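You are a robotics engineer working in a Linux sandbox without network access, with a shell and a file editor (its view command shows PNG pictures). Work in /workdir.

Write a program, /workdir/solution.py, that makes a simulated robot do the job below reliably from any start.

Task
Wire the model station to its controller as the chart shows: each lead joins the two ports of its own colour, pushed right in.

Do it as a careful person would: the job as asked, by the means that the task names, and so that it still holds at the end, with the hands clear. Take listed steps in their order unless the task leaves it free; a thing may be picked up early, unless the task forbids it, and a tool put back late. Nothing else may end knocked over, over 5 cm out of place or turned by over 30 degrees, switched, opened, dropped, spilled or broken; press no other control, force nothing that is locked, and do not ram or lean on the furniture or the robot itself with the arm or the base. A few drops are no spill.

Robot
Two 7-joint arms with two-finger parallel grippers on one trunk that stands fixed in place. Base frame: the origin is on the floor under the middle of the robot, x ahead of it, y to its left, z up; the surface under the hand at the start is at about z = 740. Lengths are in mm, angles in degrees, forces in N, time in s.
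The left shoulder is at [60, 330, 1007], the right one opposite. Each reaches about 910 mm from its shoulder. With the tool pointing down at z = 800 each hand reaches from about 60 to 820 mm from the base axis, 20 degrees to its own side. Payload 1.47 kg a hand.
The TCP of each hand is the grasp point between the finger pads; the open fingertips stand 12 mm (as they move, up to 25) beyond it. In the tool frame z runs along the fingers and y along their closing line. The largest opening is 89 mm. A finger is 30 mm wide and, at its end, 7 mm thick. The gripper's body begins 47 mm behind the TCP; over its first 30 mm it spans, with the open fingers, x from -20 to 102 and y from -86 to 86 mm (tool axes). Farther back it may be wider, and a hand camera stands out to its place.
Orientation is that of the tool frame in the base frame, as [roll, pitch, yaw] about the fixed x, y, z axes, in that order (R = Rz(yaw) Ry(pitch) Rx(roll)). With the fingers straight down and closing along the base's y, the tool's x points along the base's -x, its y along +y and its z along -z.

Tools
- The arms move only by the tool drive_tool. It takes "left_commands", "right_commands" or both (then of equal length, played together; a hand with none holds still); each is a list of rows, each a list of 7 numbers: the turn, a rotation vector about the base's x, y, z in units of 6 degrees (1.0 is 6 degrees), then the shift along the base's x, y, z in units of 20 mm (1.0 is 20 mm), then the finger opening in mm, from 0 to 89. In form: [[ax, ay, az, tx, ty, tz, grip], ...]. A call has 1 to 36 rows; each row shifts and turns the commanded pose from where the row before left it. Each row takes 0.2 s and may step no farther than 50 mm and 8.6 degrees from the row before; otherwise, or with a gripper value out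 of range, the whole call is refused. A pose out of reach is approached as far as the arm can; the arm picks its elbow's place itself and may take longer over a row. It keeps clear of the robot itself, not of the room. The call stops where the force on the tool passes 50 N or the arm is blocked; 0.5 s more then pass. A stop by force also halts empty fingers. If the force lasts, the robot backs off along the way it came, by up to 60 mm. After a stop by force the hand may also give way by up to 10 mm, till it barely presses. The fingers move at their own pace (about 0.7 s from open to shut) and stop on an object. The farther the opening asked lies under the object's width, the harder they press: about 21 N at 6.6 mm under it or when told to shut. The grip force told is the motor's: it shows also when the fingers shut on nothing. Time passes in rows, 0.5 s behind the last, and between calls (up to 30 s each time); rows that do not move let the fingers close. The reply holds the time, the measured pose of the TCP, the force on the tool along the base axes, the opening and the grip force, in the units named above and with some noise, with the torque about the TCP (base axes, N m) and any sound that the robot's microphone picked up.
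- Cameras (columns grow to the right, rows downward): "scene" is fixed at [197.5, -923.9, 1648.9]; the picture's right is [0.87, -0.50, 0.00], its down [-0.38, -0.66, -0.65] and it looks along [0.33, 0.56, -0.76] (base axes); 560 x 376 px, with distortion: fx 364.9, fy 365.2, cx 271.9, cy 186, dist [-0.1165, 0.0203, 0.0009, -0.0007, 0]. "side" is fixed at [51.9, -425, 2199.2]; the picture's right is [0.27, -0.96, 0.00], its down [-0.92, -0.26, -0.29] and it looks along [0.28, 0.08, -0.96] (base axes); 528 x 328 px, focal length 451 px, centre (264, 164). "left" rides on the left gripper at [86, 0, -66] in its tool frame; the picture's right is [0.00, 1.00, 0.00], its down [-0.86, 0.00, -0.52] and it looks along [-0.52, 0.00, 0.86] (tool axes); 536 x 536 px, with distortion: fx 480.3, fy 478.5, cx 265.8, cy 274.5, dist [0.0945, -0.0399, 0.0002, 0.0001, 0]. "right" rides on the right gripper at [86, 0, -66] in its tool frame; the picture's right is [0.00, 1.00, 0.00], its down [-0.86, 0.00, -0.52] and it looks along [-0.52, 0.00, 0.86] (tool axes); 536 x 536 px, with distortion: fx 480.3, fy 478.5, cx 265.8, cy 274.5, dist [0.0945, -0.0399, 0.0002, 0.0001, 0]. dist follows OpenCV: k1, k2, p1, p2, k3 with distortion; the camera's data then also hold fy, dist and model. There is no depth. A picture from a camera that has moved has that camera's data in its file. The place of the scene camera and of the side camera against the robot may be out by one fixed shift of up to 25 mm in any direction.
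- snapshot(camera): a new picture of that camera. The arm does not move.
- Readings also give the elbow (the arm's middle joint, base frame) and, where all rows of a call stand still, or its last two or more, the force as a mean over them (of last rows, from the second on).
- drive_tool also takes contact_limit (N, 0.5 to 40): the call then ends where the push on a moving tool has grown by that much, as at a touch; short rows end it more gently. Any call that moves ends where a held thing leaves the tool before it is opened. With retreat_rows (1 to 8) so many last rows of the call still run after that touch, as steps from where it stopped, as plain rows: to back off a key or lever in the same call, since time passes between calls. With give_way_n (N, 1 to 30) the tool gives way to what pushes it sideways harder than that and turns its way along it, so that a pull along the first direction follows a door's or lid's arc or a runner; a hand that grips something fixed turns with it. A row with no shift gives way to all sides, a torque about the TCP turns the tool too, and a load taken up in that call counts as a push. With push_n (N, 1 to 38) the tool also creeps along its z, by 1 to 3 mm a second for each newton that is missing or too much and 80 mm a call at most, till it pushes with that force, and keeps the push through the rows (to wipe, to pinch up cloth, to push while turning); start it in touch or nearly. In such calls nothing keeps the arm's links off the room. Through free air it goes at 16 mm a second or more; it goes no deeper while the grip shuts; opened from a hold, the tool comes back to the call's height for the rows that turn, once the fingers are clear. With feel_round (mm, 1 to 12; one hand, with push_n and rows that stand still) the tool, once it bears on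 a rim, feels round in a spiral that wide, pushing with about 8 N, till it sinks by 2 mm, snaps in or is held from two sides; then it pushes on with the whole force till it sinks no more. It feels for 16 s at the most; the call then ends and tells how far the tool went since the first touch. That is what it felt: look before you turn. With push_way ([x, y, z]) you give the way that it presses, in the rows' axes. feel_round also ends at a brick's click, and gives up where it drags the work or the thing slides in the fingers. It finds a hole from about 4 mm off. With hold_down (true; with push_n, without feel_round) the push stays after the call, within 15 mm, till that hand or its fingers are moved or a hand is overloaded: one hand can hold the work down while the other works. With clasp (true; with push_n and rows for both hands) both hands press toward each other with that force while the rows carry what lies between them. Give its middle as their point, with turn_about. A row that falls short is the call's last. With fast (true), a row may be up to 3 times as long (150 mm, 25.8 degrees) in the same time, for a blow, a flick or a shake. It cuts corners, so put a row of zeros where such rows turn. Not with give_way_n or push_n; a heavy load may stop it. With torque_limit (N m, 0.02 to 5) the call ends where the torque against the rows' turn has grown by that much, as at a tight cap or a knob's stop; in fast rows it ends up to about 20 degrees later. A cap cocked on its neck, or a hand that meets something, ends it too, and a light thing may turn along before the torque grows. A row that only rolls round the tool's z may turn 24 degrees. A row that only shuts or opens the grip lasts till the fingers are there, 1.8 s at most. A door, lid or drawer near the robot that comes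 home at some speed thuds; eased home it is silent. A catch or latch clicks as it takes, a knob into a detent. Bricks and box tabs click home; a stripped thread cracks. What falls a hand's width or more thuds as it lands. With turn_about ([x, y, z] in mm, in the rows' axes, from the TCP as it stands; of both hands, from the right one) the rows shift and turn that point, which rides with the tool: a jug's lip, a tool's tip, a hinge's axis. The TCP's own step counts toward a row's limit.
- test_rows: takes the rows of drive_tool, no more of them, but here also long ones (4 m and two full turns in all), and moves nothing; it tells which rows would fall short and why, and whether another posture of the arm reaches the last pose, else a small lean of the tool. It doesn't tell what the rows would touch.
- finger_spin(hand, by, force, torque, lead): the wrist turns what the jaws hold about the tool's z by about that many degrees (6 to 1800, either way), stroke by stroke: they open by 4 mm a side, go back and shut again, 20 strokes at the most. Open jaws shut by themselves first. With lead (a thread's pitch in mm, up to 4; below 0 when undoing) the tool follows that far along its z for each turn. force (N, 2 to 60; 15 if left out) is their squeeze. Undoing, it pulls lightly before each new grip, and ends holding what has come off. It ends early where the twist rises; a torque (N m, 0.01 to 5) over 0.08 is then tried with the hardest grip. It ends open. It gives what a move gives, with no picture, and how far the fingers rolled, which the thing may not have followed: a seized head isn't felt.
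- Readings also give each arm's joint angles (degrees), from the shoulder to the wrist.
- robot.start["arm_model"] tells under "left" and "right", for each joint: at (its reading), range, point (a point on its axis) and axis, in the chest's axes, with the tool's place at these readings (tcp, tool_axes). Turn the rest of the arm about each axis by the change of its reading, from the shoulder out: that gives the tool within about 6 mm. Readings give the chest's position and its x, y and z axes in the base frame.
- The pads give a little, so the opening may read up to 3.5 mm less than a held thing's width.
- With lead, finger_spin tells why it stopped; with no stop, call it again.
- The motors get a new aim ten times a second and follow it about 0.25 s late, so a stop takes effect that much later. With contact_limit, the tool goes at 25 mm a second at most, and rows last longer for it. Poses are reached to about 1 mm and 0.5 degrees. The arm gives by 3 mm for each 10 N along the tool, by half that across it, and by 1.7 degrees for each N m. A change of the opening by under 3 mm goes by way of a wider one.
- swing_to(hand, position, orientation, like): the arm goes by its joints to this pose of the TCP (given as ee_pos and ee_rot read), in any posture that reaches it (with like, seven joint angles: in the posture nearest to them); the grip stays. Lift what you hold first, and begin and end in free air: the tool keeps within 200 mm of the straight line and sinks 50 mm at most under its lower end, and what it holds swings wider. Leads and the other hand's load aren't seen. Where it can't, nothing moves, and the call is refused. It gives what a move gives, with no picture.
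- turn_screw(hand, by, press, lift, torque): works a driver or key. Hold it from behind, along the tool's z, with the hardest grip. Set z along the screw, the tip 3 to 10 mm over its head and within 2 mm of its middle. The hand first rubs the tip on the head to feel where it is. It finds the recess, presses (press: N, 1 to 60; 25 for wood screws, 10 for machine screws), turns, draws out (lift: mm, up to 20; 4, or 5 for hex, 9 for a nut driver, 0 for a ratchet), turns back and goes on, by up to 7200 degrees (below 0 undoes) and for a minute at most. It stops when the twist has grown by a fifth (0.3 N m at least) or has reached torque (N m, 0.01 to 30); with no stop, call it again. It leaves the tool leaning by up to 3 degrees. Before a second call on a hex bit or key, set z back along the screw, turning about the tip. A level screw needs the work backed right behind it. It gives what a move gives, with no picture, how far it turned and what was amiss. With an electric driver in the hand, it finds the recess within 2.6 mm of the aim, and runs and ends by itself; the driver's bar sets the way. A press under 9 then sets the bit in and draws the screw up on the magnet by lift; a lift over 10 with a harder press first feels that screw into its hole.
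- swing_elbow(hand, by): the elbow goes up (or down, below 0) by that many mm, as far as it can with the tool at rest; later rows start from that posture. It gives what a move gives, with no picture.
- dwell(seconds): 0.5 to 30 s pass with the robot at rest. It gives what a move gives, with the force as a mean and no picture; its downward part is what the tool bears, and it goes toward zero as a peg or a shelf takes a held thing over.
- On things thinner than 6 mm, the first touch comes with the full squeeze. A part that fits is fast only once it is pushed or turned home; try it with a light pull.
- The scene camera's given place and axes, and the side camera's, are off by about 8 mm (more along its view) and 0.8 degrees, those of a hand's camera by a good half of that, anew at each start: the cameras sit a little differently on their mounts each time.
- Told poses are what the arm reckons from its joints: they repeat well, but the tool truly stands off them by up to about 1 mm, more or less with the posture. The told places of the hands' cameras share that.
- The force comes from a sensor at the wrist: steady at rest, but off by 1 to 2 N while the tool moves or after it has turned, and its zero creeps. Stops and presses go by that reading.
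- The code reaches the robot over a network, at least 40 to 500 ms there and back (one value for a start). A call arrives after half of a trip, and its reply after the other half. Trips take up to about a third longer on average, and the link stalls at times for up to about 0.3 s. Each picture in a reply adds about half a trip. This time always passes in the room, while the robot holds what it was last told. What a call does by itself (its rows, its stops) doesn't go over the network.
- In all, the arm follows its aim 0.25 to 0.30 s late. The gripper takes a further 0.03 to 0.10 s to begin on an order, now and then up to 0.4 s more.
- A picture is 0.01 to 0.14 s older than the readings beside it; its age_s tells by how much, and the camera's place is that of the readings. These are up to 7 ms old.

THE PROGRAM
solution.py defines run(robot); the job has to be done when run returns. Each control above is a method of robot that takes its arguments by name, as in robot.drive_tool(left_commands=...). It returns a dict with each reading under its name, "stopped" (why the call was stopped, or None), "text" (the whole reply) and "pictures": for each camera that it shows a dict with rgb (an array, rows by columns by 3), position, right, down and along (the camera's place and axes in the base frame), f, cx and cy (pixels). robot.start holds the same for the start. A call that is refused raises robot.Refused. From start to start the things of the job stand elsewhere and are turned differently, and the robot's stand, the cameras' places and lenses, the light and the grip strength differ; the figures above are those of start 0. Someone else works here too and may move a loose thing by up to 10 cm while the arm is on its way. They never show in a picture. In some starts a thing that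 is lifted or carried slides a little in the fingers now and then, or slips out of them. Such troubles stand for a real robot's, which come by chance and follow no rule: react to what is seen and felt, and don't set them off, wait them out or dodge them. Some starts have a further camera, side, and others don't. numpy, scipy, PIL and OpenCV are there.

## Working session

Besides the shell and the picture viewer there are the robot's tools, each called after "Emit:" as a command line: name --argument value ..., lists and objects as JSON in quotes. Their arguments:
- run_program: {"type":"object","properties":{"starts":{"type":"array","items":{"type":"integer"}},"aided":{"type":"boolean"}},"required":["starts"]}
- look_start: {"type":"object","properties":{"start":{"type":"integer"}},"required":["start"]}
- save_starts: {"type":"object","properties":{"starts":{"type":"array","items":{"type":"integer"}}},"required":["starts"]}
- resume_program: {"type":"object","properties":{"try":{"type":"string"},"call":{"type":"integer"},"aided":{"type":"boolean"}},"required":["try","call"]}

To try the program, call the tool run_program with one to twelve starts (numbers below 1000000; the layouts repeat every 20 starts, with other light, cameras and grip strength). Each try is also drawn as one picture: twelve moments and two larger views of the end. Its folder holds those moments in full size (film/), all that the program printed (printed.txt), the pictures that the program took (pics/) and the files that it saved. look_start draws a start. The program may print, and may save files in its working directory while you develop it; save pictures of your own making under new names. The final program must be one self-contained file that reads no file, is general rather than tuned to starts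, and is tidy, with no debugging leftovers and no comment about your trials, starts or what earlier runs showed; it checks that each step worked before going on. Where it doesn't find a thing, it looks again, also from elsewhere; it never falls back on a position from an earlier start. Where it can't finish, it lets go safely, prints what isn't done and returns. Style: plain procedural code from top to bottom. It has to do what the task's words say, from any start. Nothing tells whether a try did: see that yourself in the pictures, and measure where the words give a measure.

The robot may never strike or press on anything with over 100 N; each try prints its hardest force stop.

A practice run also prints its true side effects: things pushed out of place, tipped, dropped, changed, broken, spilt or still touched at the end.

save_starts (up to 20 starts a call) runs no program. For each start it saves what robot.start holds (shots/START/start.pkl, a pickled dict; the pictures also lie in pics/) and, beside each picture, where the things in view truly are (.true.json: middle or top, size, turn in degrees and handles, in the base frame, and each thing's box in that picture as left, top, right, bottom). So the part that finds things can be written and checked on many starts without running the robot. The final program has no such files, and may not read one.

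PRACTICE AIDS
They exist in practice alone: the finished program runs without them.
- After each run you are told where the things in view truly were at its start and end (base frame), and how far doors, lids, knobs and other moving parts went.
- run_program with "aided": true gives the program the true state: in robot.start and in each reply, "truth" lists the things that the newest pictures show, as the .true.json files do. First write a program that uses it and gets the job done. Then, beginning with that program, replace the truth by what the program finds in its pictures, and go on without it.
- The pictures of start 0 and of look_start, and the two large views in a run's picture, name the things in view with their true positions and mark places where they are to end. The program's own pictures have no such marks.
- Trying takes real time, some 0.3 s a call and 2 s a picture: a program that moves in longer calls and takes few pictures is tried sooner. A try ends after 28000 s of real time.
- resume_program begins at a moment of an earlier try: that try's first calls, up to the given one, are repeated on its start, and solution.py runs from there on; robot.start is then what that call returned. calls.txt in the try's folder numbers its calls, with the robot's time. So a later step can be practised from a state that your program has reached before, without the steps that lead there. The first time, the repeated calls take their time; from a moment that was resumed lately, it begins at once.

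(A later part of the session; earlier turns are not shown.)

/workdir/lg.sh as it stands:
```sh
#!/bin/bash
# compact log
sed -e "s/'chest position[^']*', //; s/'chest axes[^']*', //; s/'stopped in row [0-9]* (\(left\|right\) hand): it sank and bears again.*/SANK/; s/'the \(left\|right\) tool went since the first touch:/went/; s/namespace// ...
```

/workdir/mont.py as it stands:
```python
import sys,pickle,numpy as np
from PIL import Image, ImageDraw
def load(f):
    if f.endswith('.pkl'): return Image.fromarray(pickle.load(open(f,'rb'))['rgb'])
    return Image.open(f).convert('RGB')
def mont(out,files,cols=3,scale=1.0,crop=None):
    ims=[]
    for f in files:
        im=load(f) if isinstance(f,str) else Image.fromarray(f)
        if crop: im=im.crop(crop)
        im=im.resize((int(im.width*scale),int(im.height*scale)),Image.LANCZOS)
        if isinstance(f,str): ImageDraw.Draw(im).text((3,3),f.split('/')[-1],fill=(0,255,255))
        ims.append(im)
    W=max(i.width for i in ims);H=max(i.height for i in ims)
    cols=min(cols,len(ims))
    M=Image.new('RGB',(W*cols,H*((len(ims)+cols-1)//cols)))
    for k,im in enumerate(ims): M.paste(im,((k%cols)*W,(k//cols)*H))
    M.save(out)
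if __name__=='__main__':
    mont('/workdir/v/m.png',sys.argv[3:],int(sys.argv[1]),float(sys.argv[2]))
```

```bash
cd /workdir; for s in 108 188 141 115; do echo "== $s"; ./lg.sh runs/022_start$s 170 | grep -E "feel|press|eased|pull|heard|review|END|stopped|dragged" ; done
```

```text
== 108
41|97 feel short -0.7 [24.6  1.  -1.2] 1.0 True  [4.8, 0.4, 0.4]  it sank and bears again, or is held fro [-0.8 -0.3 -1. ]
42|98 pull gave 0.0 [ 4.9 -0.8 -2.7] 12.1
68|164 feel short 0.2 [23.8  0.3 -0.1] 0.7 True  [5.6, -0.4, 0.5]  it sank and bears again, or is held fro [-1.5 -0.3  0.4]
69|165 pull gave 0.1 [ 6.9 -2.8 -2.8] 12.4
93|222 feel short -2.8 [26.8  0.6 -0.8] 0.5 True  [5.8, -0.1, 0.6]  it sank and bears again, or is held fro [ 0.5  0.1 -0.5]
94|223 pull gave 0.2 [ 7.6 -0.1 -3.9] 12.1
120|285 feel short 3.1 [20.9  0.6 -1.8] 0.3 False  [7.1, 0.4, -0.1]  it sank and bears again, or is held fro [ 0.  -0.2 -0.2]
124|288    >> drive_tool ['heard: snap']
124|289 press True 12 went 6.0 [-12.    4.7   5.2]
125|290 eased went 5.8 [-0.3  0.  -0.2]
126|292 pull gave 0.1 [ 4.5 -1.7 -1.9] 12.4
149|337 feel short 1.9 [22.1  1.4 -2.4] -0.7 False  [9.7, 2.0, -2.0] it sank and bears again, or is held from [-0.7 -0.4  0.2]
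152|339    >> drive_tool ['heard: snap']
152|340 press True 9 went 4.9 [-8.6  3.4  2.6]
153|342 eased went 4.8 [-0.7 -0.1 -0.2]
154|343 pull gave 0.1 [ 4.2 -2.7 -1.6] 12.1
179|403 feel short -2.6 [26.6  0.4 -0.5] -0.1 True  [5.6, -0.3, 0.8]  it sank and bears again, or is held fro [-0.7 -0.3 -0.2]
180|404 pull gave 0.1 [ 5.  -1.6 -2.7] 12.4
195|428    >> drive_tool ["stopped in row 7 (left hand): the force on the tool changed by as much as was asked
250|573 feel short -1.5 [25.5  0.3 -1.8] 0.2 True  [6.8, -0.5, 0.7]  it sank and bears again, or is held fro [-0.6  0.  -1.3]
251|574 pull gave 0.1 [ 5.4 -0.7 -3.1] 12.1
275|626 feel short 4.2 [19.8  0.1 -3.3] 0.5 False  [7.5, 0.6, -2.3]  it sank and bears again, or is held fro [-2.   0.  -0.6]
279|629    >> drive_tool ['heard: snap']
279|630 press True 12 went 5.6 [-13.9   3.3   7.1]
280|632 eased went 5.6 [-0.6 -0.1 -0.5]
281|633 pull gave 0.0 [ 5.  -1.6 -2.6] 12.1
297|659    >> drive_tool ["stopped in row 4 (right hand): the force on the tool changed by as much as was asked
306|671    >> drive_tool ["stopped in row 4 (right hand): the force on the tool changed by as much as was asked
323|705    >> drive_tool ["stopped in row 6 (right hand): the force on the tool changed by as much as was asked
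332|718    >> drive_tool ["stopped in row 4 (right hand): the force on the tool changed by as much as was asked
355|766    >> drive_tool ["stopped in row 4 (right hand): the force on the tool changed by as much as was asked
364|778    >> drive_tool ["stopped in row 4 (right hand): the force on the tool changed by as much as was asked
389|833    >> drive_tool ["stopped in row 6 (right hand): the force on the tool changed by as much as was asked
398|847    >> drive_tool ["stopped in row 4 (right hand): the force on the tool changed by as much as was asked
415|879    >> drive_tool ["stopped in row 4 (right hand): the force on the tool changed by as much as was asked
424|891    >> drive_tool ["stopped in row 4 (right hand): the force on the tool changed by as much as was asked
450|951    >> drive_tool ["stopped in row 7 (left hand): the force on the tool changed by as much as was asked
490|1048 feel short 1.1 [22.9  1.  -3.1] -0.7 False  [9.4, 0.7, -1.8]  it sank and bears again, or is held fro [-0.4 -0.1 -0.3]
493|1050    >> drive_tool ['heard: snap']
493|1051 press True 9 went 5.1 [-10.6   0.8   4.7]
494|1052 eased went 5.0 [-2.7  1.   0.8]
495|1054 pull gave 0.1 [ 5.2  0.  -3.1] 12.1
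521|1114 feel short -1.4 [25.4  0.2 -0.3] 0.0 True  [6.0, -0.2, 1.0]  it sank and bears again, or is held fro [-1.  -0.6  0.5]
522|1115 pull gave 0.2 [ 7.7 -1.6 -4.2] 12.4
540|1148    >> drive_tool ["stopped in row 7 (right hand): the force on the tool changed by as much as was asked
565|1202    >> drive_tool ["stopped in row 7 (left hand): the force on the tool changed by as much as was asked
623|1353 feel short 1.1 [22.8  1.  -2.7] -0.2 False  [8.3, 0.5, 0.0]  it sank and bears again, or is held fro [-0.6  0.4  0.2]
626|1355    >> drive_tool ['heard: snap']
626|1356 press True 9 went 4.7 [-9.7  1.3  5. ]
627|1357 eased went 4.6 [-0.4 -0.1 -0.4]
628|1359 pull gave 0.1 [ 6.3  0.3 -3.5] 12.4
654|1419 feel short -1.2 [25.2 -0.2 -0.3] 1.0 True  [4.9, -0.4, 0.4]  it sank and bears again, or is held fro [-1.4 -0.3 -0.2]
655|1420 pull gave 0.1 [ 4.2 -1.9 -2.2] 12.4
667|1445 review False 0.0 22
667|1445 END 12 {'red': 0, 'black': 0, 'yellow': 0, 'green': 0, 'white': 0, 'blue': 0}
== 188
41|91 feel short 1.2 [22.8 -0.7  0.4] 0.2 True  [5.7, -0.7, 1.0]  it sank and bears again, or is held fro [-0.1 -0.2 -1.2]
42|92 pull gave -0.0 [ 4.6 -0.6 -2.7] 12.0
69|148 feel short 7.3 [16.6  0.7 -2. ] -0.3 False  [8.4, 1.5, -1.5]  it sank and bears again, or is held fro [-1.1  0.3  0.3]
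73|150    >> drive_tool ['heard: snap']
73|151 press True 12 went 5.7 [-11.1   3.1   4.7]
74|152 eased went 5.8 [-1.3 -1.8 -0.5]
75|153 pull gave 0.1 [ 3.4 -2.8 -2.1] 12.0
99|205 feel short 1.1 [22.9  0.1  0.1] 0.8 True  [6.0, -0.3, 0.7]  it sank and bears again, or is held fro [ 0.8  0.1 -0.7]
100|206 pull gave 0.3 [ 8.1 -0.4 -4. ] 12.0
126|270 feel short -0.1 [24.1  0.3  1.4] -0.5 True  [6.1, -0.5, 1.3]  it sank and bears again, or is held fro [-0.8 -0.3  0. ]
127|271 pull gave 0.1 [ 3.9 -2.4 -2.3] 12.0
150|318 feel short 0.6 [23.4  0.9 -0.2] -0.1 True  [6.1, 0.6, 0.1] it sank and bears again, or is held from [-0.5 -0.6 -0.4]
151|319 pull gave 0.1 [ 4.4 -1.4 -1.4] 12.0
176|376 feel short 0.8 [23.2  0.5 -0.3] 0.3 True  [5.5, -0.5, 0.8]  it sank and bears again, or is held fro [-0.7  0.  -0.2]
177|377 pull gave 0.1 [ 5.2 -0.6 -2.7] 12.3
192|399    >> drive_tool ["stopped in row 7 (left hand): the force on the tool changed by as much as was asked
232|491 feel short 4.8 [19.2  0.6  0.5] 0.2 False  [8.5, -0.1, 1.5]  it sank and bears again, or is held fro [-1.   0.  -0.1]
235|492    >> drive_tool ['heard: snap']
235|493 press True 9 went 4.9 [-10.3  -0.4   4.7]
236|494 eased went 4.7 [ 0.2 -0.1 -0.6]
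237|495 pull gave 0.1 [ 5.2 -0.6 -3.2] 12.3
261|548 feel short 0.6 [23.4  0.2  0.8] 0.3 True  [6.1, -0.5, 0.9]  it sank and bears again, or is held fro [-0.6  0.1 -0.4]
262|550 pull gave 0.2 [ 7.6 -1.5 -4.2] 12.3
277|569    >> drive_tool ["stopped in row 7 (left hand): the force on the tool changed by as much as was asked
309|645    >> drive_tool ["stopped in row 8 (left hand): the force on the tool changed by as much as was asked
352|746 feel short 4.9 [19.1 -0.   0.6] 0.9 False  [7.8, 0.3, 1.2]  it sank and bears again, or is held fro [-0.8  0.   0.3]
355|748    >> drive_tool ['heard: snap']
355|748 press True 9 went 4.8 [-9.9 -0.4  5.2]
356|749 eased went 4.7 [-0.7 -0.5 -0.1]
357|750 pull gave 0.3 [ 7.2 -1.2 -3.5] 12.0
381|805 feel short 1.5 [22.5  0.2 -0.4] 0.3 False  [5.3, -0.5, 0.8]  it sank and bears again, or is held fro [-1.   0.4  0.1]
383|806    >> drive_tool ['heard: snap']
383|806 press True 6 went 2.0 [-8.5  2.9  3.2]
384|807 eased went 1.9 [-0.3 -0.1 -0.4]
385|808 pull gave 0.1 [ 4.2 -1.8 -2.3] 12.0
414|862 feel short 1.1 [22.9 -0.4  0.4] 0.7 True  [5.4, -0.6, 0.5]  it sank and bears again, or is held fro [-1.2  0.3  0.4]
415|864 pull gave 0.1 [ 5.9  0.2 -3.1] 12.3
443|926 feel short 2.2 [21.8  0.2 -0.1] 0.6 True  [6.3, -0.5, 0.3]  it sank and bears again, or is held fro [-0.9  0.7 -0.1]
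444|927 pull gave 0.1 [ 5.4 -0.4 -2.6] 12.3
456|949 review False 0.0 21
456|949 END 12 {'red': 0, 'black': 0, 'yellow': 0, 'green': 0, 'white': 0, 'blue': 0}
== 141
40|84 feel short 1.7 [22.3 -0.9  0.6] 0.4 True  [5.5, -0.5, 0.8] it sank and bears again, or is held from [-1.2 -0.2  0.5]
41|85 pull gave 0.1 [ 6.  -2.2 -3.2] 11.9
66|149 feel short 0.6 [23.4 -0.3 -0.8] 0.2 False  [5.6, -0.3, 0.9]  it sank and bears again, or is held fro [ 0.8  0.6 -1.8]
68|150    >> drive_tool ['heard: snap']
68|151 press True 6 went 1.7 [-8.2 -0.4  5.7]
69|152 eased went 1.6 [ 0.2  0.1 -0.2]
70|153 pull gave 0.2 [ 7.6 -0.6 -4.9] 12.2
95|212 feel short -0.2 [24.2 -0.9 -0.3] 0.1 True  [5.7, -0.3, 0.9] it sank and bears again, or is held from [ 0.7  0.1 -0.1]
96|213 pull gave 0.1 [ 6.5 -3.  -2.3] 11.9
122|281 feel short 1.7 [22.3  0.2  0.6] 0.5 True  [5.1, -0.2, 0.9]  it sank and bears again, or is held fro [-1.2  0.1  0.1]
123|282 pull gave 0.1 [ 6.4 -1.  -3.7] 12.2
139|310    >> drive_tool ["stopped in row 18 (right hand): the force on the tool changed by as much as was asked
168|374 feel short 0.1 [23.9 -0.9  0.7] 0.5 True  [5.8, -0.5, 0.8] it sank and bears again, or is held from [-0.9 -0.4 -0.4]
169|375 pull gave 0.1 [ 5.2 -4.  -2.4] 12.2
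196|436 feel short -0.0 [24.  -0.3  0.9] 0.9 True  [5.8, -0.5, 0.3]  it sank and bears again, or is held fro [-0.6  0.4  0.2]
197|438 pull gave 0.2 [ 6.7 -0.4 -3.7] 11.9
212|465    >> drive_tool ["stopped in row 8 (left hand): the force on the tool changed by as much as was asked
252|573 feel short 1.8 [22.2 -0.6 -0.6] 0.5 True  [5.5, -0.3, 0.7] it sank and bears again, or is held from [-1.1  0.  -0.2]
253|574 pull gave 0.1 [ 5.3 -2.1 -2.4] 11.9
280|638 feel short 4.5 [19.4 -0.8  0.7] 1.2 False  [7.9, -0.1, 1.2]  it sank and bears again, or is held fro [-0.2 -0.3 -0.2]
283|640    >> drive_tool ['heard: snap']
283|641 press True 9 went 4.9 [-9.   0.7  4.6]
284|643 eased went 4.8 [-0.1 -0.2 -0.3]
285|644 pull gave 0.2 [ 6.6 -0.7 -3.8] 12.2
300|671    >> drive_tool ["stopped in row 8 (left hand): the force on the tool changed by as much as was asked
342|783 feel short 5.3 [18.7 -0.5 -1.6] -0.3 False  [9.3, 1.8, -0.8] it sank and bears again, or is held from [-0.6  0.1  0.3]
345|785    >> drive_tool ['heard: snap']
345|786 press True 9 went 4.6 [-8.   3.3  2.8]
346|787 eased went 4.5 [ 0.1 -0.4 -0.5]
347|789 pull gave 0.1 [ 3.4 -0.8 -1.4] 11.9
372|858 feel short 1.7 [22.3 -0.4 -0.9] 0.8 True  [4.9, -0.4, 0.5]  it sank and bears again, or is held fro [-0.9  0.5  0. ]
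373|859 pull gave 0.1 [ 6.5  0.2 -4. ] 11.9
388|888    >> drive_tool ["stopped in row 7 (left hand): the force on the tool changed by as much as was asked
431|1001 feel short -0.1 [24.1 -1.2 -0.1] 0.2 True  [5.4, -0.8, 0.8] it sank and bears again, or is held from [-1.   0.4 -0.2]
432|1002 pull gave 0.1 [ 6.1 -2.3 -3. ] 12.2
455|1062 feel short 0.2 [23.8 -0.3 -0.3] 0.6 True  [6.3, -0.3, 0.9]  it sank and bears again, or is held fro [ 1.5 -0.3 -1.2]
456|1063 pull gave 0.5 [ 7.7 -0.5 -3.5] 11.9
468|1088 review False 0.0 22
468|1088 END 12 {'red': 0, 'black': 0, 'yellow': 0, 'green': 0, 'white': 0, 'blue': 0}
== 115
40|86 feel short 0.5 [23.5 -0.9  0.3] 0.7 True  [5.5, -0.3, 0.7] it sank and bears again, or is held from [-1.2  0.4  0.7]
41|88 pull gave 0.1 [ 5.  -1.3 -2. ] 12.0
68|157 feel short 2.0 [22.  -0.8  1.3] 0.0 True  [5.8, -0.5, 0.9]  it sank and bears again, or is held fro [-0.8  0.   0. ]
69|158 pull gave 0.1 [ 4.8 -0.6 -2.8] 12.4
79|172    >> drive_tool ["stopped in row 5 (right hand): the force on the tool changed by as much as was asked
94|218 feel short 7.6 [16.4 -1.3  4.5] 0.4 False  [9.3, -2.4, 5.5]  it sank and bears again, or is held fro [-1.   0.  -0.4]
97|220    >> drive_tool ['heard: snap']
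97|221 press True 9 went 5.3 [-10.3   1.1   4.6]
98|222 eased went 5.2 [-2.7  1.1  1. ]
99|224 pull gave 0.2 [ 4.8 -0.6 -3.3] 12.4
125|285 feel short 7.5 [16.5  0.6  1.2] 1.1 False  [8.0, 0.2, 2.1]  it sank and bears again, or is held fro [-1.5 -0.2 -0.4]
128|287    >> drive_tool ['heard: snap']
128|288 press True 9 went 5.4 [-8.4  1.3  3. ]
129|289 eased went 5.4 [-0.1 -0.2 -0.4]
130|291 pull gave 0.2 [ 4.6 -1.3 -2.5] 12.4
154|346 feel short 7.4 [16.5 -0.8  3.3] 0.5 False  [9.4, -1.5, 4.0]  it sank and bears again, or is held fro [-0.8 -0.3 -0.2]
157|348    >> drive_tool ['heard: snap']
157|349 press True 9 went 4.9 [-10.1   0.1   5.2]
158|350 eased went 4.8 [ 0.   0.  -0.4]
159|351 pull gave 0.2 [ 5.5 -0.9 -3.1] 12.0
187|429 feel short 5.4 [18.6  2.  -1.1] 1.3 False  [4.9, 1.5, 0.1]  [-6.2 -1.  -0.4]
189|430    >> drive_tool ['heard: snap']
189|431 press True 6 went 3.2 [-12.6   1.2   3.1]
190|432 eased went 3.4 [-7.6 -0.6  1. ]
191|434 pull gave 0.1 [ 0.2 -2.9 -4.2] 12.0
206|456    >> drive_tool ["stopped in row 7 (left hand): the force on the tool changed by as much as was asked
247|558 feel short 5.3 [18.7 -1.2  2.6] 1.0 False  [8.4, -0.4, 1.9] it sank and bears again, or is held from [ 0.2 -0.3 -0.7]
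250|560    >> drive_tool ['heard: snap']
250|561 press True 9 went 4.7 [-8.4  2.7  2.9]
251|562 eased went 4.7 [-0.4  0.  -0.3]
252|564 pull gave 0.2 [ 6.5 -2.9 -3. ] 12.0
277|626 feel short 1.7 [22.3 -1.2  1. ] 0.0 True  [6.1, -0.8, 1.0]  it sank and bears again, or is held fro [-0.1  0.2 -0.4]
278|627 pull gave 0.1 [ 5.9 -0.2 -3.9] 12.4
293|649    >> drive_tool ["stopped in row 7 (left hand): the force on the tool changed by as much as was asked
334|757 feel short -0.0 [24.  -0.9  0.5] 0.6 True  [6.2, -0.4, 0.7] it sank and bears again, or is held from [-0.7  0.  -0.1]
335|758 pull gave 0.1 [ 4.4 -1.4 -1.7] 12.4
360|822 feel short 1.9 [22.1 -0.8  1.5] 0.4 True  [5.2, -0.6, 0.8]  it sank and bears again, or is held fro [-0.3  0.1  0. ]
361|824 pull gave 0.1 [ 4.7 -0.8 -2.5] 12.0
376|850    >> drive_tool ["stopped in row 7 (left hand): the force on the tool changed by as much as was asked
421|968    >> drive_tool ["stopped in row 19 (left hand): the force on the tool changed by as much as was asked
463|1082 feel short 4.8 [19.1 -2.   2.9] 0.3 False  [9.2, -0.6, 3.2] it sank and bears again, or is held from [ 0.5 -0.3 -1.1]
466|1084    >> drive_tool ['heard: snap']
466|1085 press True 9 went 4.0 [-8.1  3.7  3.1]
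467|1086 eased went 3.9 [-0.7 -0.1  0.2]
468|1087 pull gave 0.2 [ 6.3 -2.9 -2.6] 12.0
493|1150 feel short 1.8 [22.2 -0.6  1.3] 0.8 True  [6.1, -0.6, 0.6]  it sank and bears again, or is held fro [0.8 0.4 0.3]
494|1151 pull gave 0.3 [ 8.  -0.5 -3.2] 12.0
506|1175 review False 0.0 23
506|1175 END 12 {'red': 0, 'black': 0, 'yellow': 0, 'green': 0, 'white': 0, 'blue': 0}
```

```bash
cd /workdir && ./lg.sh runs/022_start108 230 | awk -F'|' '$1>=282 && $1<=490' | grep -v ">>"
```

```text
287|641 search right []
290|646 search left [('black', 2, [(684, 130, -11, 0.91, 0)]), ('yellow', 1, [(462, 174, -57, 0.76, 2), (476, 178, -52, 0.7, 2)])]
290|646 === round yellow 0
293|655 close [([459.0, 171.5], -58.0, 0.88, 2, 20, 0), ([474.0, 177.0], -50.0, 0.77, 2, 20, 0)]
293|655 by plug [461.5 173.5 746. ] ('right', 302.0, array([454.2, 179.1, 765. ]), array([454.2, 179.1, 765. ]), 20) (end=array([396.5, -66.7, 815. ]))
297|661 touch [ 0.8  0.4 13.1] 20
302|666 close [([461.5, 173.5], -55.0, 0.87, 2, 20, 0), ([475.5, 177.5], -52.0, 0.76, 2, 20, 0)]
302|666 by plug [475.5 178.5 746. ] ('right', 308.0, array([470. , 184.6, 765. ]), array([470. , 184.6, 765. ]), 20) (end=array([396.5, -66.7, 815. ]))
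306|673 touch [ 0.8 -0.5 13.5] 20
311|681 search right []
314|687 search left [('black', 1, [(684, 130, -12, 0.91, 0)])]
317|694 search right [('black', 2, [(684, 130, -12, 0.91, 0)]), ('yellow', 1, [(474, 191, -56, 0.8, 2), (460, 184, -58, 0.71, 2)])]
317|694 === round yellow 1
319|699 close [([460.5, 172.0], -55.0, 0.88, 2, 20, 0), ([474.0, 177.0], -52.0, 0.76, 2, 20, 0)]
319|699 by plug [459.5 183.5 746. ] ('right', 305.0, array([451.5, 176.7, 768.1]), array([451.5, 176.7, 768.1]), 20) (end=array([373.2,  52.7, 815. ]))
323|707 touch [-0.6 -0.5  6.7] 20
328|713 close [([462.0, 174.0], -53.0, 0.88, 2, 20, 0), ([476.0, 178.0], -53.0, 0.77, 2, 20, 0)]
328|713 by plug [473.5 191.  746. ] ('right', 307.0, array([466.8, 182.4, 768.1]), array([466.8, 182.4, 768.1]), 20) (end=array([373.2,  52.7, 815. ]))
332|719 touch [-1.3 -0.9 12.1] 20
337|727 search right []
340|733 search left [('black', 1, [(684, 130, -11, 0.92, 0)])]
343|740 search right [('black', 2, [(684, 130, -11, 0.92, 0)])]
345|744 search right [('black', 2, [(684, 130, -11, 0.92, 0)])]
348|752 search left [('black', 2, [(684, 130, -11, 0.92, 0)]), ('yellow', 1, [(462, 174, -51, 0.88, 2), (476, 178, -53, 0.8, 2)])]
348|752 === round yellow 2
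351|761 close [([462.0, 174.0], -52.0, 0.88, 2, 20, 0), ([475.5, 178.5], -52.0, 0.77, 2, 20, 0)]
351|761 by plug [462.  174.5 746. ] ('right', 308.0, array([456.5, 181.1, 765. ]), array([456.5, 181.1, 765. ]), 20) (end=array([393.2,  53.2, 815. ]))
355|768 touch [ 0.9  0.1 13.2] 20
360|773 close [([462.5, 175.0], -51.0, 0.89, 2, 20, 0), ([476.0, 179.5], -52.0, 0.78, 2, 20, 0)]
360|773 by plug [476.  178.5 746. ] ('right', 308.0, array([470.5, 186.6, 765. ]), array([470.5, 186.6, 765. ]), 20) (end=array([393.2,  53.2, 815. ]))
364|780 touch [-0.1  0.  13.3] 20
369|788 search right []
372|794 search left [('black', 1, [(684, 130, -11, 0.91, 0)]), ('yellow', 1, [(464, 178, -50, 0.76, 2), (478, 181, -53, 0.71, 2)])]
375|801 search right [('black', 2, [(684, 130, -11, 0.91, 0)]), ('yellow', 1, [(464, 178, -50, 0.76, 2), (478, 181, -53, 0.71, 2)])]
377|805 search right [('black', 2, [(684, 130, -11, 0.91, 0)]), ('yellow', 1, [(464, 178, -50, 0.76, 2), (478, 181, -53, 0.71, 2)])]
380|812 search left [('black', 2, [(684, 130, -11, 0.91, 0)]), ('yellow', 1, [(464, 178, -50, 0.76, 2), (478, 181, -53, 0.71, 2)])]
383|824 search right [('black', 2, [(684, 130, -11, 0.91, 0)]), ('yellow', 1, [(464, 178, -50, 0.76, 2), (478, 181, -53, 0.71, 2)])]
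383|824 === round yellow 3
385|828 close [([462.0, 174.5], -51.0, 0.87, 2, 20, 0), ([475.0, 179.0], -53.0, 0.77, 2, 20, 0)]
385|828 by plug [463.5 177.5 746. ] ('right', 309.0, array([452.7, 178.5, 768.1]), array([452.7, 178.5, 768.1]), 20) (end=array([393.2,  53.2, 815. ]))
389|835 touch [-0.4 -1.   6.6] 20
394|841 close [([462.5, 176.0], -50.0, 0.89, 2, 20, 0), ([476.5, 179.5], -53.0, 0.8, 2, 20, 0)]
394|841 by plug [477.5 181.  746. ] ('right', 307.0, array([467.3, 183.9, 768.1]), array([467.3, 183.9, 768.1]), 20) (end=array([393.2,  53.2, 815. ]))
398|848 touch [-1.3 -1.3 12.2] 20
403|856 search right []
406|862 search left [('black', 1, [(683, 130, -12, 0.91, 0)])]
409|868 search right [('black', 2, [(683, 130, -12, 0.91, 0)]), ('yellow', 1, [(462, 186, -53, 0.75, 2), (479, 196, -50, 0.72, 2)])]
409|868 === round yellow 4
411|874 close [([463.0, 175.5], -49.0, 0.89, 2, 20, 0), ([477.5, 179.5], -51.0, 0.8, 2, 20, 0)]
411|874 by plug [461.5 186.5 746. ] ('right', 311.0, array([457.1, 182.3, 765. ]), array([457.1, 182.3, 765. ]), 20) (end=array([373.2,  52.7, 815. ]))
415|880 touch [ 1.2  0.  13.3] 20
420|886 close [([462.5, 175.5], -50.0, 0.9, 2, 20, 0), ([477.5, 179.0], -52.0, 0.8, 2, 20, 0)]
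420|886 by plug [479.  195.5 746. ] ('right', 308.0, array([472. , 186.1, 765. ]), array([472. , 186.1, 765. ]), 20) (end=array([373.2,  52.7, 815. ]))
424|893 touch [ 1.  -0.2 13.3] 20
429|901 search right []
432|907 search left [('black', 1, [(683, 130, -11, 0.91, 0)])]
435|914 search right [('black', 2, [(683, 130, -11, 0.91, 0)])]
437|918 search right [('black', 2, [(683, 130, -11, 0.91, 0)])]
440|926 search left [('black', 2, [(683, 130, -11, 0.91, 0)])]
443|937 search right [('black', 2, [(683, 130, -11, 0.91, 0)])]
443|937 === round black 0
443|937 take black (spot=namespace(place=array([423.7, 118.8, 746. ]), heading=100.60470398330921, opening=24, end=0, distance=257.3329525033116), hand='left', winding=100.60470398330921, tilt=-0.0) namespace(top=array([ 423.7,  1
450|954 touch [ 1.  -0.5  0.1] 24
452|956 pinched 2.5 [ 0.7 -0.5  0.9]
466|998 laid True 2.5
473|1011 search right [('black', 1, [(306, -18, 89, 0.89, 0), (363, -38, 112, 0.89, 0)])]
473|1011 === round black 1
473|1011 plan ('controller', 'black') [363.  -37.5 746. ] 112.0 (hand='right', start=112.0, end=1.5832979551223332, side=-1)
475|1014 close [([306.0, -28.0], 89.0, 0.93, 0, 30, 1), ([363.0, -45.5], 114.0, 0.91, 0, 30, 1)]
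477|1018 down [-0.2  0.3 -0.3] 30 0
478|1019 shut 12.4 [0.  0.  0.1]
482|1029 carried [-0.5  0.6  1. ] 5.1
486|1040 carried [-0.3  0.7  1.3] 24.9
487|1040 port offset [-1.5 -0.6  0. ]
489|1043 ready [-0.2 -0.1  0.1] 12.1
490|1048 feel short 1.1 [22.9  1.  -3.1] -0.7 False  [9.4, 0.7, -1.8]  it sank and bears again, or is held fro [-0.4 -0.1 -0.3]
```

```bash
cd /workdir && for s in 104 107 110 119; do echo "== $s"; ./lg.sh runs/022_start$s 130 | grep -E "feel|press|pull|heard: (pop|th)|review|END|dragged|===" ; done
```

```text
== 104
23|45 === round red 0
41|90 feel short 2.0 [22.  -1.2  0.8] 1.1 True  [5.0, -0.7, 0.3] it sank and bears again, or is held from [-0.2  0.   0.2]
42|92 pull gave 0.0 [ 4.3 -1.9 -1.5] 12.0
67|152 feel short -0.3 [24.3  0.3  1.4] -0.2 True  [5.6, -0.2, 1.0]  it sank and bears again, or is held fro [-1.7  0.3  0. ]
68|154 pull gave 0.1 [ 6.5 -1.1 -3.5] 12.0
74|162 === round blue 0
92|211 feel short 0.6 [23.4  0.2  0.7] -0.1 True  [5.1, 0.2, 0.9]  it sank and bears again, or is held fro [-0.8  0.3  0.2]
93|212 pull gave 0.1 [ 4.9 -0.7 -3. ] 12.0
119|281 feel short -1.5 [25.5  1.1  1.5] -0.7 True  [7.2, 0.9, 1.2]  it sank and bears again, or is held fro [-1.  -0.7 -0.2]
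120|283 pull gave 0.1 [ 3.9 -1.4 -2.3] 12.3
126|290 === round white 0
144|335 feel short -0.1 [24.1  0.4  0.5] 0.6 True  [5.3, 0.1, 0.8]  it sank and bears again, or is held fro [-0.6 -0.2 -0.4]
145|336 pull gave 0.2 [ 7.1 -1.4 -4.3] 12.3
171|405 feel short 0.1 [23.9  1.4  0.6] 0.2 True  [5.9, 1.0, 0.9]  it sank and bears again, or is held fro [-0.5 -0.2 -0.1]
172|407 pull gave 0.1 [ 4.5 -1.2 -1.7] 12.3
181|422 === round black 0
211|502 === round black 1
228|545 feel short 0.9 [23.1 -1.2  0.2] 0.5 True  [6.6, -0.7, 0.7] it sank and bears again, or is held from [ 0.1 -0.6 -0.1]
229|546 pull gave 0.1 [ 6.6 -3.  -1.8] 12.0
254|606 feel short 0.4 [23.6 -0.1  0.8] 0.8 True  [5.6, -0.4, 0.8]  it sank and bears again, or is held fro [-0.6  0.1 -0.2]
255|607 pull gave 0.1 [ 6.8 -1.  -4.3] 12.3
264|620 === round yellow 0
294|697 === round yellow 1
310|730 feel short 6.0 [18.  -0.1  0.6] 0.5 False  [8.2, 0.4, 1.5] it sank and bears again, or is held from [-1.3  0.2  0.5]
313|733 press True 9 went 4.6 [-8.2  3.4  2.5]
315|735 pull gave 0.1 [ 3.3 -1.9 -1.2] 12.3
340|796 feel short -0.1 [24.1 -0.2  0.9] 0.3 True  [5.2, -0.7, 0.9]  it sank and bears again, or is held fro [-0.7 -0.3  0.1]
341|798 pull gave 0.1 [ 4.6 -1.  -2.3] 12.0
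350|810 === round green 0
380|889 === round green 1
397|930 feel short -0.6 [24.6  0.1  1.2] 0.1 True  [5.5, 0.0, 1.0]  it sank and bears again, or is held fro [-0.9 -0.5 -0.4]
398|931 pull gave 0.1 [ 5.1  0.1 -3.4] 12.0
422|984 feel short 3.8 [20.3  0.6  1.4] 0.5 False  [8.1, 0.0, 1.7]  it sank and bears again, or is held fro [-1.1 -0.3  0.1]
425|987 press True 9 went 5.1 [-9.6  1.3  4.5]
427|990 pull gave 0.2 [ 4.1 -0.8 -2.7] 12.3
439|1013 review False 0.0 22
439|1013 END 12 {'red': 0, 'black': 0, 'yellow': 0, 'green': 0, 'white': 0, 'blue': 0}
== 107
23|39 === round red 0
40|80 feel short 1.4 [22.6  0.   0.7] 0.2 True  [5.3, -0.3, 1.0] it sank and bears again, or is held from [-0.8 -0.7 -0.4]
41|81 pull gave 0.1 [ 5.8 -4.3 -2.8] 12.0
66|137 feel short -1.0 [25.  -0.2 -0.8] 0.3 True  [5.5, -0.6, 0.8]  it sank and bears again, or is held fro [-0.8 -0.3 -0.2]
67|138 pull gave 0.1 [ 4.3 -0.9 -2. ] 12.0
73|145 === round blue 0
91|191 feel short -1.6 [25.6  0.6  0.4] -0.3 True  [6.1, -0.1, 1.2]  it sank and bears again, or is held fro [ 0.9 -0.2 -1.4]
92|192 pull gave 0.3 [ 8.3 -0.5 -4.2] 12.5
118|250 feel short -2.0 [26.  -0.1 -0.5] 0.0 True  [5.8, -0.6, 0.9]  it sank and bears again, or is held fro [ 0.   0.5 -0.7]
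119|252 pull gave 0.1 [ 7.1 -1.2 -3.1] 12.5
125|259 === round white 0
148|292 === round white 1
166|333 feel short -0.9 [24.9  0.8 -0.3] 0.2 True  [5.7, 0.0, 0.8]  it sank and bears again, or is held fro [-1.   0.  -0.2]
167|334 pull gave 0.2 [ 6.8 -0.9 -4. ] 12.0
193|389 feel short 2.9 [21.1  0.7 -1.2] 0.2 False  [9.0, 1.6, -1.0]  it sank and bears again, or is held fro [-0.6  0.5 -1.2]
196|391 press True 9 went 4.6 [-7.9  3.3  2.7]
198|393 pull gave 0.2 [ 7.1 -1.3 -3.4] 12.5
207|406 === round yellow 0
238|482 === round yellow 1
254|519 feel short -0.5 [24.5  0.5 -0.4] 0.2 True  [5.9, -0.1, 0.8]  it sank and bears again, or is held fro [ 2.4  0.3 -1.3]
255|520 pull gave 0.8 [ 8.   0.  -3.6] 12.0
279|577 feel short -1.5 [25.5  0.4 -1.5] 0.5 True  [5.0, -0.3, 0.6]  it sank and bears again, or is held fro [-1.7 -0.7  0.5]
280|578 pull gave 0.1 [ 5.9 -1.7 -2.5] 12.0
289|590 === round green 0
321|662 === round green 1
339|701 feel short -1.0 [24.9  0.7  0.2] 0.2 True  [5.8, -0.2, 1.0]  it sank and bears again, or is held fro [-1.1  0.4 -0.1]
340|702 pull gave 0.1 [ 4.9 -0.2 -2.8] 12.5
364|756 feel short -0.6 [24.6  0.1 -1.3] 0.4 True  [4.7, -0.6, 0.6]  it sank and bears again, or is held fro [-1.6  0.5  0.1]
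365|757 pull gave 0.1 [ 4.5 -1.  -2.3] 12.5
374|770 === round black 0
403|836 === round black 1
420|874 feel short 1.2 [22.8 -0.6  0.7] 0.7 True  [4.9, -0.5, 0.6] it sank and bears again, or is held from [-1.2  0.2  0.7]
421|876 pull gave 0.1 [ 3.8 -2.2 -1.7] 12.0
446|935 feel short 0.1 [23.9 -0.3 -0.5] -0.2 True  [5.7, -0.9, 1.1]  it sank and bears again, or is held fro [-1.6  0.1  0.5]
447|937 pull gave 0.1 [ 4.6 -0.9 -2.3] 12.5
459|960 review False 0.0 18
459|960 END 12 {'red': 0, 'black': 0, 'yellow': 0, 'green': 0, 'white': 0, 'blue': 0}
== 110
23|40 === round red 0
40|82 feel short 0.5 [23.5  0.5 -0.7] 0.4 True  [5.3, -0.4, 0.6] it sank and bears again, or is held from [-0.8  0.5  0.3]
41|83 pull gave 0.2 [ 5.8 -3.3 -2.9] 12.3
66|144 feel short -0.4 [24.4  0.4 -1.1] 1.2 True  [5.3, -0.4, 0.2]  it sank and bears again, or is held fro [ 0.3 -0.3 -1.1]
67|145 pull gave 0.2 [ 6.5 -1.5 -3.7] 12.3
73|153 === round white 0
91|200 feel short 0.2 [23.8  0.7 -1.4] 0.4 True  [5.7, 0.3, 0.5]  it sank and bears again, or is held fro [-1.   0.1 -0.4]
92|201 pull gave 0.2 [ 7.8 -0.8 -4.3] 12.3
118|265 feel short -0.9 [24.9  0.6  0.9] 0.6 True  [6.4, -0.2, 0.8]  it sank and bears again, or is held fro [ 0.8 -0.5 -0.1]
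119|267 pull gave 0.1 [ 6.3 -2.5 -2.5] 12.3
125|274 === round blue 0
144|307 === round blue 1
161|347 feel short 0.4 [23.6  0.6 -0.2] 0.4 True  [5.3, 0.0, 0.7]  it sank and bears again, or is held fro [-0.9  0.1  0.2]
162|348 pull gave 0.1 [ 6.9 -0.4 -3.8] 12.3
186|405 feel short 1.0 [23.   0.1  0.4] 0.7 True  [5.3, -0.5, 0.7]  it sank and bears again, or is held fro [-1.1  0.   0.6]
187|406 pull gave 0.2 [ 6.4 -2.5 -2.6] 12.3
196|418 === round yellow 0
225|493 === round yellow 1
241|533 feel short 0.1 [24.   0.2 -0.9] -0.6 True  [6.6, -0.1, 1.3]  it sank and bears again, or is held fro [-0.9 -0.3 -1.1]
242|534 pull gave 0.1 [ 7.4 -0.1 -4.1] 12.3
266|593 feel short 0.1 [23.9  0.6 -0.2] -0.1 True  [5.8, -0.3, 0.8]  it sank and bears again, or is held fro [-0.9  0.  -0.1]
267|595 pull gave 0.1 [ 6.4 -1.7 -3.4] 12.3
276|609 === round green 0
305|684 === round green 1
322|727 feel short -0.5 [24.4  0.9 -0.7] 0.5 True  [5.8, 0.4, 0.7]  it sank and bears again, or is held fro [-1.1 -0.1 -0.7]
323|729 pull gave 0.2 [ 7.1 -0.4 -4.2] 12.0
347|788 feel short 0.3 [23.7 -0.3  0.2] -0.3 True  [6.6, -0.7, 1.1]  it sank and bears again, or is held fro [-1.5 -0.1 -0.6]
348|789 pull gave 0.2 [ 6.8 -1.9 -3.4] 12.0
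357|802 === round black 0
401|916 === round black 1
420|962 feel short 3.4 [20.6  0.7 -0.5] 0.2 False  [7.9, 0.7, 0.8] it sank and bears again, or is held from [-0.8 -0.1  0.1]
423|965 press True 9 went 4.0 [-7.9  3.7  3. ]
425|967 pull gave 0.1 [ 5.5 -3.5 -2.7] 12.0
446|1016 feel short -0.1 [24.1  0.4 -0.4] -0.7 True  [6.0, -0.3, 1.1]  it sank and bears again, or is held fro [ 0.2  0.  -0.5]
447|1017 pull gave 0.2 [ 7.7 -0.8 -3.3] 12.0
459|1041 review False 0.0 21
459|1041 END 12 {'red': 0, 'black': 0, 'yellow': 0, 'green': 0, 'white': 0, 'blue': 0}
== 119
23|38 === round red 0
40|80 feel short 0.1 [23.8 -0.9  1.1] -0.5 True  [6.8, -0.8, 1.2] it sank and bears again, or is held from [-0.1 -0.8 -1.1]
41|82 pull gave 0.1 [ 4.8 -1.2 -2.7] 12.1
66|146 feel short -0.3 [24.3 -0.4  0.2] 0.4 True  [6.0, -0.5, 1.0]  it sank and bears again, or is held fro [-0.9 -0.5 -0.1]
67|148 pull gave 0.1 [ 7.1 -0.4 -3.9] 12.4
73|156 === round blue 0
110|242 === round blue 1
129|292 feel short 0.4 [23.6 -0.8  1.7] 0.3 True  [5.4, -0.5, 0.8] it sank and bears again, or is held from [ 0.  -0.3 -0.6]
130|293 pull gave 0.2 [ 6.9 -3.7 -2.6] 12.4
159|362 feel short -1.2 [25.2 -0.5 -0. ] 0.4 True  [5.0, -0.7, 0.7]  it sank and bears again, or is held fro [-0.6 -0.8  0.3]
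160|363 pull gave 0.1 [ 4.9 -1.1 -2.5] 12.4
166|371 === round white 0
185|417 feel short 1.2 [22.8 -1.9 -0.1] 0.9 True  [5.0, -0.7, 0.6] it sank and bears again, or is held from [-0.8  0.  -0.3]
186|418 pull gave 0.1 [ 4.2 -2.  -2.2] 12.1
213|487 feel short -0.9 [24.9 -1.   0.3] 0.1 True  [5.6, -1.1, 0.9]  it sank and bears again, or is held fro [-1.3  0.2  0. ]
214|489 pull gave 0.1 [ 6.4 -0.7 -3.3] 12.4
223|503 === round green 0
252|578 === round green 1
270|616 feel short 4.5 [19.5 -0.6 -0.5] 1.2 False  [6.9, -0.3, 0.5] it sank and bears again, or is held from [0.2 0.1 0.1]
273|619 press True 9 went 3.9 [-8.3  3.8  3.3]
275|622 pull gave 0.1 [ 7.3 -1.5 -2.7] 12.1
300|685 feel short 2.0 [22.  -0.2 -0.9] 0.6 True  [5.4, -0.1, 0.5]  it sank and bears again, or is held fro [-1.5 -0.2 -0.4]
301|686 pull gave 0.2 [ 7.4 -1.5 -4.7] 12.1
310|701 === round yellow 0
340|774 === round yellow 1
357|810 feel short 5.0 [19.  -0.   0.1] 1.0 False  [7.8, 0.2, 1.6] it sank and bears again, or is held from [-0.5  0.4  0.2]
360|812 press True 9 went 4.6 [-8.1  2.4  3.9]
362|815 pull gave 0.1 [ 4.1 -1.1 -2.2] 12.1
389|880 feel short 0.2 [23.8 -0.  -1.6] 0.5 False  [5.1, 0.1, 0.6]  it sank and bears again, or is held fro [-1.7  0.  -0.2]
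390|881 press True 3 went 0.1 [-7.8  0.7  3.4]
392|884 pull gave 0.1 [ 4.4 -0.2 -2.8] 12.1
401|897 === round black 0
433|976 === round black 1
450|1016 feel short 1.9 [22.1 -0.4 -0.6] 1.0 True  [5.0, -0.3, 0.4] it sank and bears again, or is held from [-1.3  0.1  0.3]
451|1018 pull gave 0.1 [ 4.6 -1.3 -1.9] 12.4
474|1073 feel short 0.6 [23.4 -0.7 -0.9] 1.5 True  [4.6, -0.5, 0.2]  it sank and bears again, or is held fro [-0.1  0.2 -2. ]
475|1075 pull gave 0.1 [ 7.7 -0.8 -4.1] 12.1
487|1097 review False 0.0 20
487|1097 END 12 {'red': 0, 'black': 0, 'yellow': 0, 'green': 0, 'white': 0, 'blue': 0}
```

```bash
cd /workdir && ./lg.sh runs/022_start108 330 | awk -F'|' '$1>=180 && $1<=250' | grep -v ">>"; ./lg.sh runs/022_start108 330 | awk -F'|' '$1>=521 && $1<=623' | grep -v ">>"; python3 mont.py 2 1 runs/022_start108/s290.png runs/022_start108/s293.png runs/022_start108/s317.png runs/022_start108/s348.png
```

```text
180|404 pull gave 0.1 [ 5.  -1.6 -2.7] 12.4
186|412 search right []
189|418 search left [('black', 4, [(733, 122, 9, 0.89, 0), (740, 84, 11, 0.89, 1)]), ('yellow', 5, [(769, 17, -29, 0.95, 0), (750, -18, -27, 0.93, 0)]), ('green', 3, [(841, 102, 4, 0.92, 0), (844, 62, 6, 0.92, 0)])]
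189|418 === round green 0
189|418 take green (spot=namespace(place=array([686. ,  95.4, 746. ]), heading=2.3712017001653294, opening=14, end=0, distance=129.78555518772552), hand='left', winding=2.3712017001653294, tilt=0.0) namespace(top=array([ 359.7,  217.7, 1320. ]), heading=181.58329795512233, path=[array([ 336. ,  131.7, 1320. ]), array([ 338.2,   
195|430 touch [ 0.2 -0.1 -0.2] 14
197|433 pinched 2.8 [ 0.1  0.  -0.2]
217|494 laid True 2.8
224|506 search right [('green', 1, [(296, -164, 84, 0.93, 0)])]
227|512 search left [('black', 2, [(684, 130, -12, 0.91, 0)]), ('green', 1, [(296, -164, 84, 0.93, 0)])]
230|518 search right [('black', 2, [(684, 130, -12, 0.91, 0)]), ('yellow', 1, [(472, 188, -58, 0.78, 2), (459, 182, -60, 0.69, 2)]), ('green', 2, [(296, -164, 84, 0.93, 0), (344, 90, 76, 0.92, 0)])]
230|518 === round green 1
230|518 plan ('controller', 'green') [344.5  90.5 746. ] 76.0 (hand='right', start=76.0, end=1.5832979551223332, side=-1)
232|520 close [([345.0, 84.0], 76.0, 0.9, 0, 30, 1)]
234|525 down [-0.7 -0.6  0.1] 30 0
235|526 shut 12.1 [0.  0.  0.2]
241|543 carried [0.1 0.4 0.6] 33.0
246|558 carried [0.1 0.3 0.7] 56.0
247|558 port offset [-1.8 -0.7  0. ]
249|563 ready [ 0.8 -0.2  0.1] 12.1
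250|573 feel short -1.5 [25.5  0.3 -1.8] 0.2 True  [6.8, -0.5, 0.7]  it sank and bears again, or is held fro [-0.6  0.  -1.3]
521|1114 feel short -1.4 [25.4  0.2 -0.3] 0.0 True  [6.0, -0.2, 1.0]  it sank and bears again, or is held fro [-1.  -0.6  0.5]
522|1115 pull gave 0.2 [ 7.7 -1.6 -4.2] 12.4
528|1123 search right []
531|1128 search left []
534|1135 search right [('yellow', 1, [(456, 145, -93, 0.81, 1), (442, 187, 99, 0.71, 2)])]
534|1135 === round yellow 5
536|1139 close [([452.0, 139.5], -64.0, 0.9, 2, 20, 1), ([452.5, 170.5], -48.0, 0.84, 2, 20, 1)]
536|1139 by plug [442.5 187.  746. ] ('right', 312.0, array([443. , 174. , 768.1]), array([479.1, 133.9, 768.1]), 20) (end=array([393.2,  53.2, 815. ]))
540|1150 touch [-0.2 -0.3  0.7] 20
543|1155 pinched 12.1 [-0.6 -1.1  1.9]
546|1164 shifted True 12.1 [393.2  53.2 815. ]
552|1176 search right []
555|1181 search left []
558|1188 search right [('yellow', 1, [(402, 58, -58, 0.93, 0), (422, 105, -14, 0.85, 1)])]
558|1188 === round yellow 6
558|1188 take yellow (spot=namespace(place=array([340.5, 200.2, 746. ]), heading=-83.40150651593456, opening=24, end=1, distance=114.33054808285415), hand='left', winding=276.59849348406544, tilt=0.0) namespace(top=array([ 340.5,  200.2, 1320. ]), heading=181.58329795512233, path=[array([ 336. ,  131.7, 1320. ]), array([ 338.2, 
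565|1205 touch [ 0.5 -0.1 -0.1] 24
567|1207 pinched 3.7 [ 0.3 -0.2  0.9]
583|1257 laid True 2.5
590|1269 search right [('yellow', 1, [(292, -169, 100, 0.94, 0)])]
593|1275 search left [('yellow', 1, [(292, -169, 100, 0.94, 0)])]
596|1281 search right [('yellow', 2, [(292, -169, 100, 0.94, 0), (349, 99, 98, 0.94, 0)])]
598|1285 search right [('yellow', 2, [(292, -169, 100, 0.94, 0), (349, 99, 98, 0.94, 0)])]
601|1293 search left [('yellow', 2, [(292, -169, 100, 0.94, 0), (349, 99, 98, 0.94, 0)])]
604|1302 search right [('yellow', 2, [(292, -169, 100, 0.94, 0), (349, 99, 98, 0.94, 0)])]
604|1302 === round yellow 7
604|1302 plan ('controller', 'yellow') [349.  99. 746.] 98.0 (hand='right', start=98.0, end=1.5832979551223332, side=-1)
606|1310 close [([349.5, 92.5], 97.0, 0.93, 0, 30, 1)]
608|1314 down [ 0.2  0.2 -0.3] 30 0
609|1315 shut 12.4 [-0.1 -0.1  0.4]
614|1330 carried [-0.6  0.7  0.4] 6.3
619|1345 carried [0.  0.4 0.8] 76.8
620|1345 port offset [-2.  -0.9  0. ]
622|1349 ready [ 0.3 -0.4 -0.4] 12.4
623|1353 feel short 1.1 [22.8  1.  -2.7] -0.2 False  [8.3, 0.5, 0.0]  it sank and bears again, or is held fro [-0.6  0.4  0.2]
```

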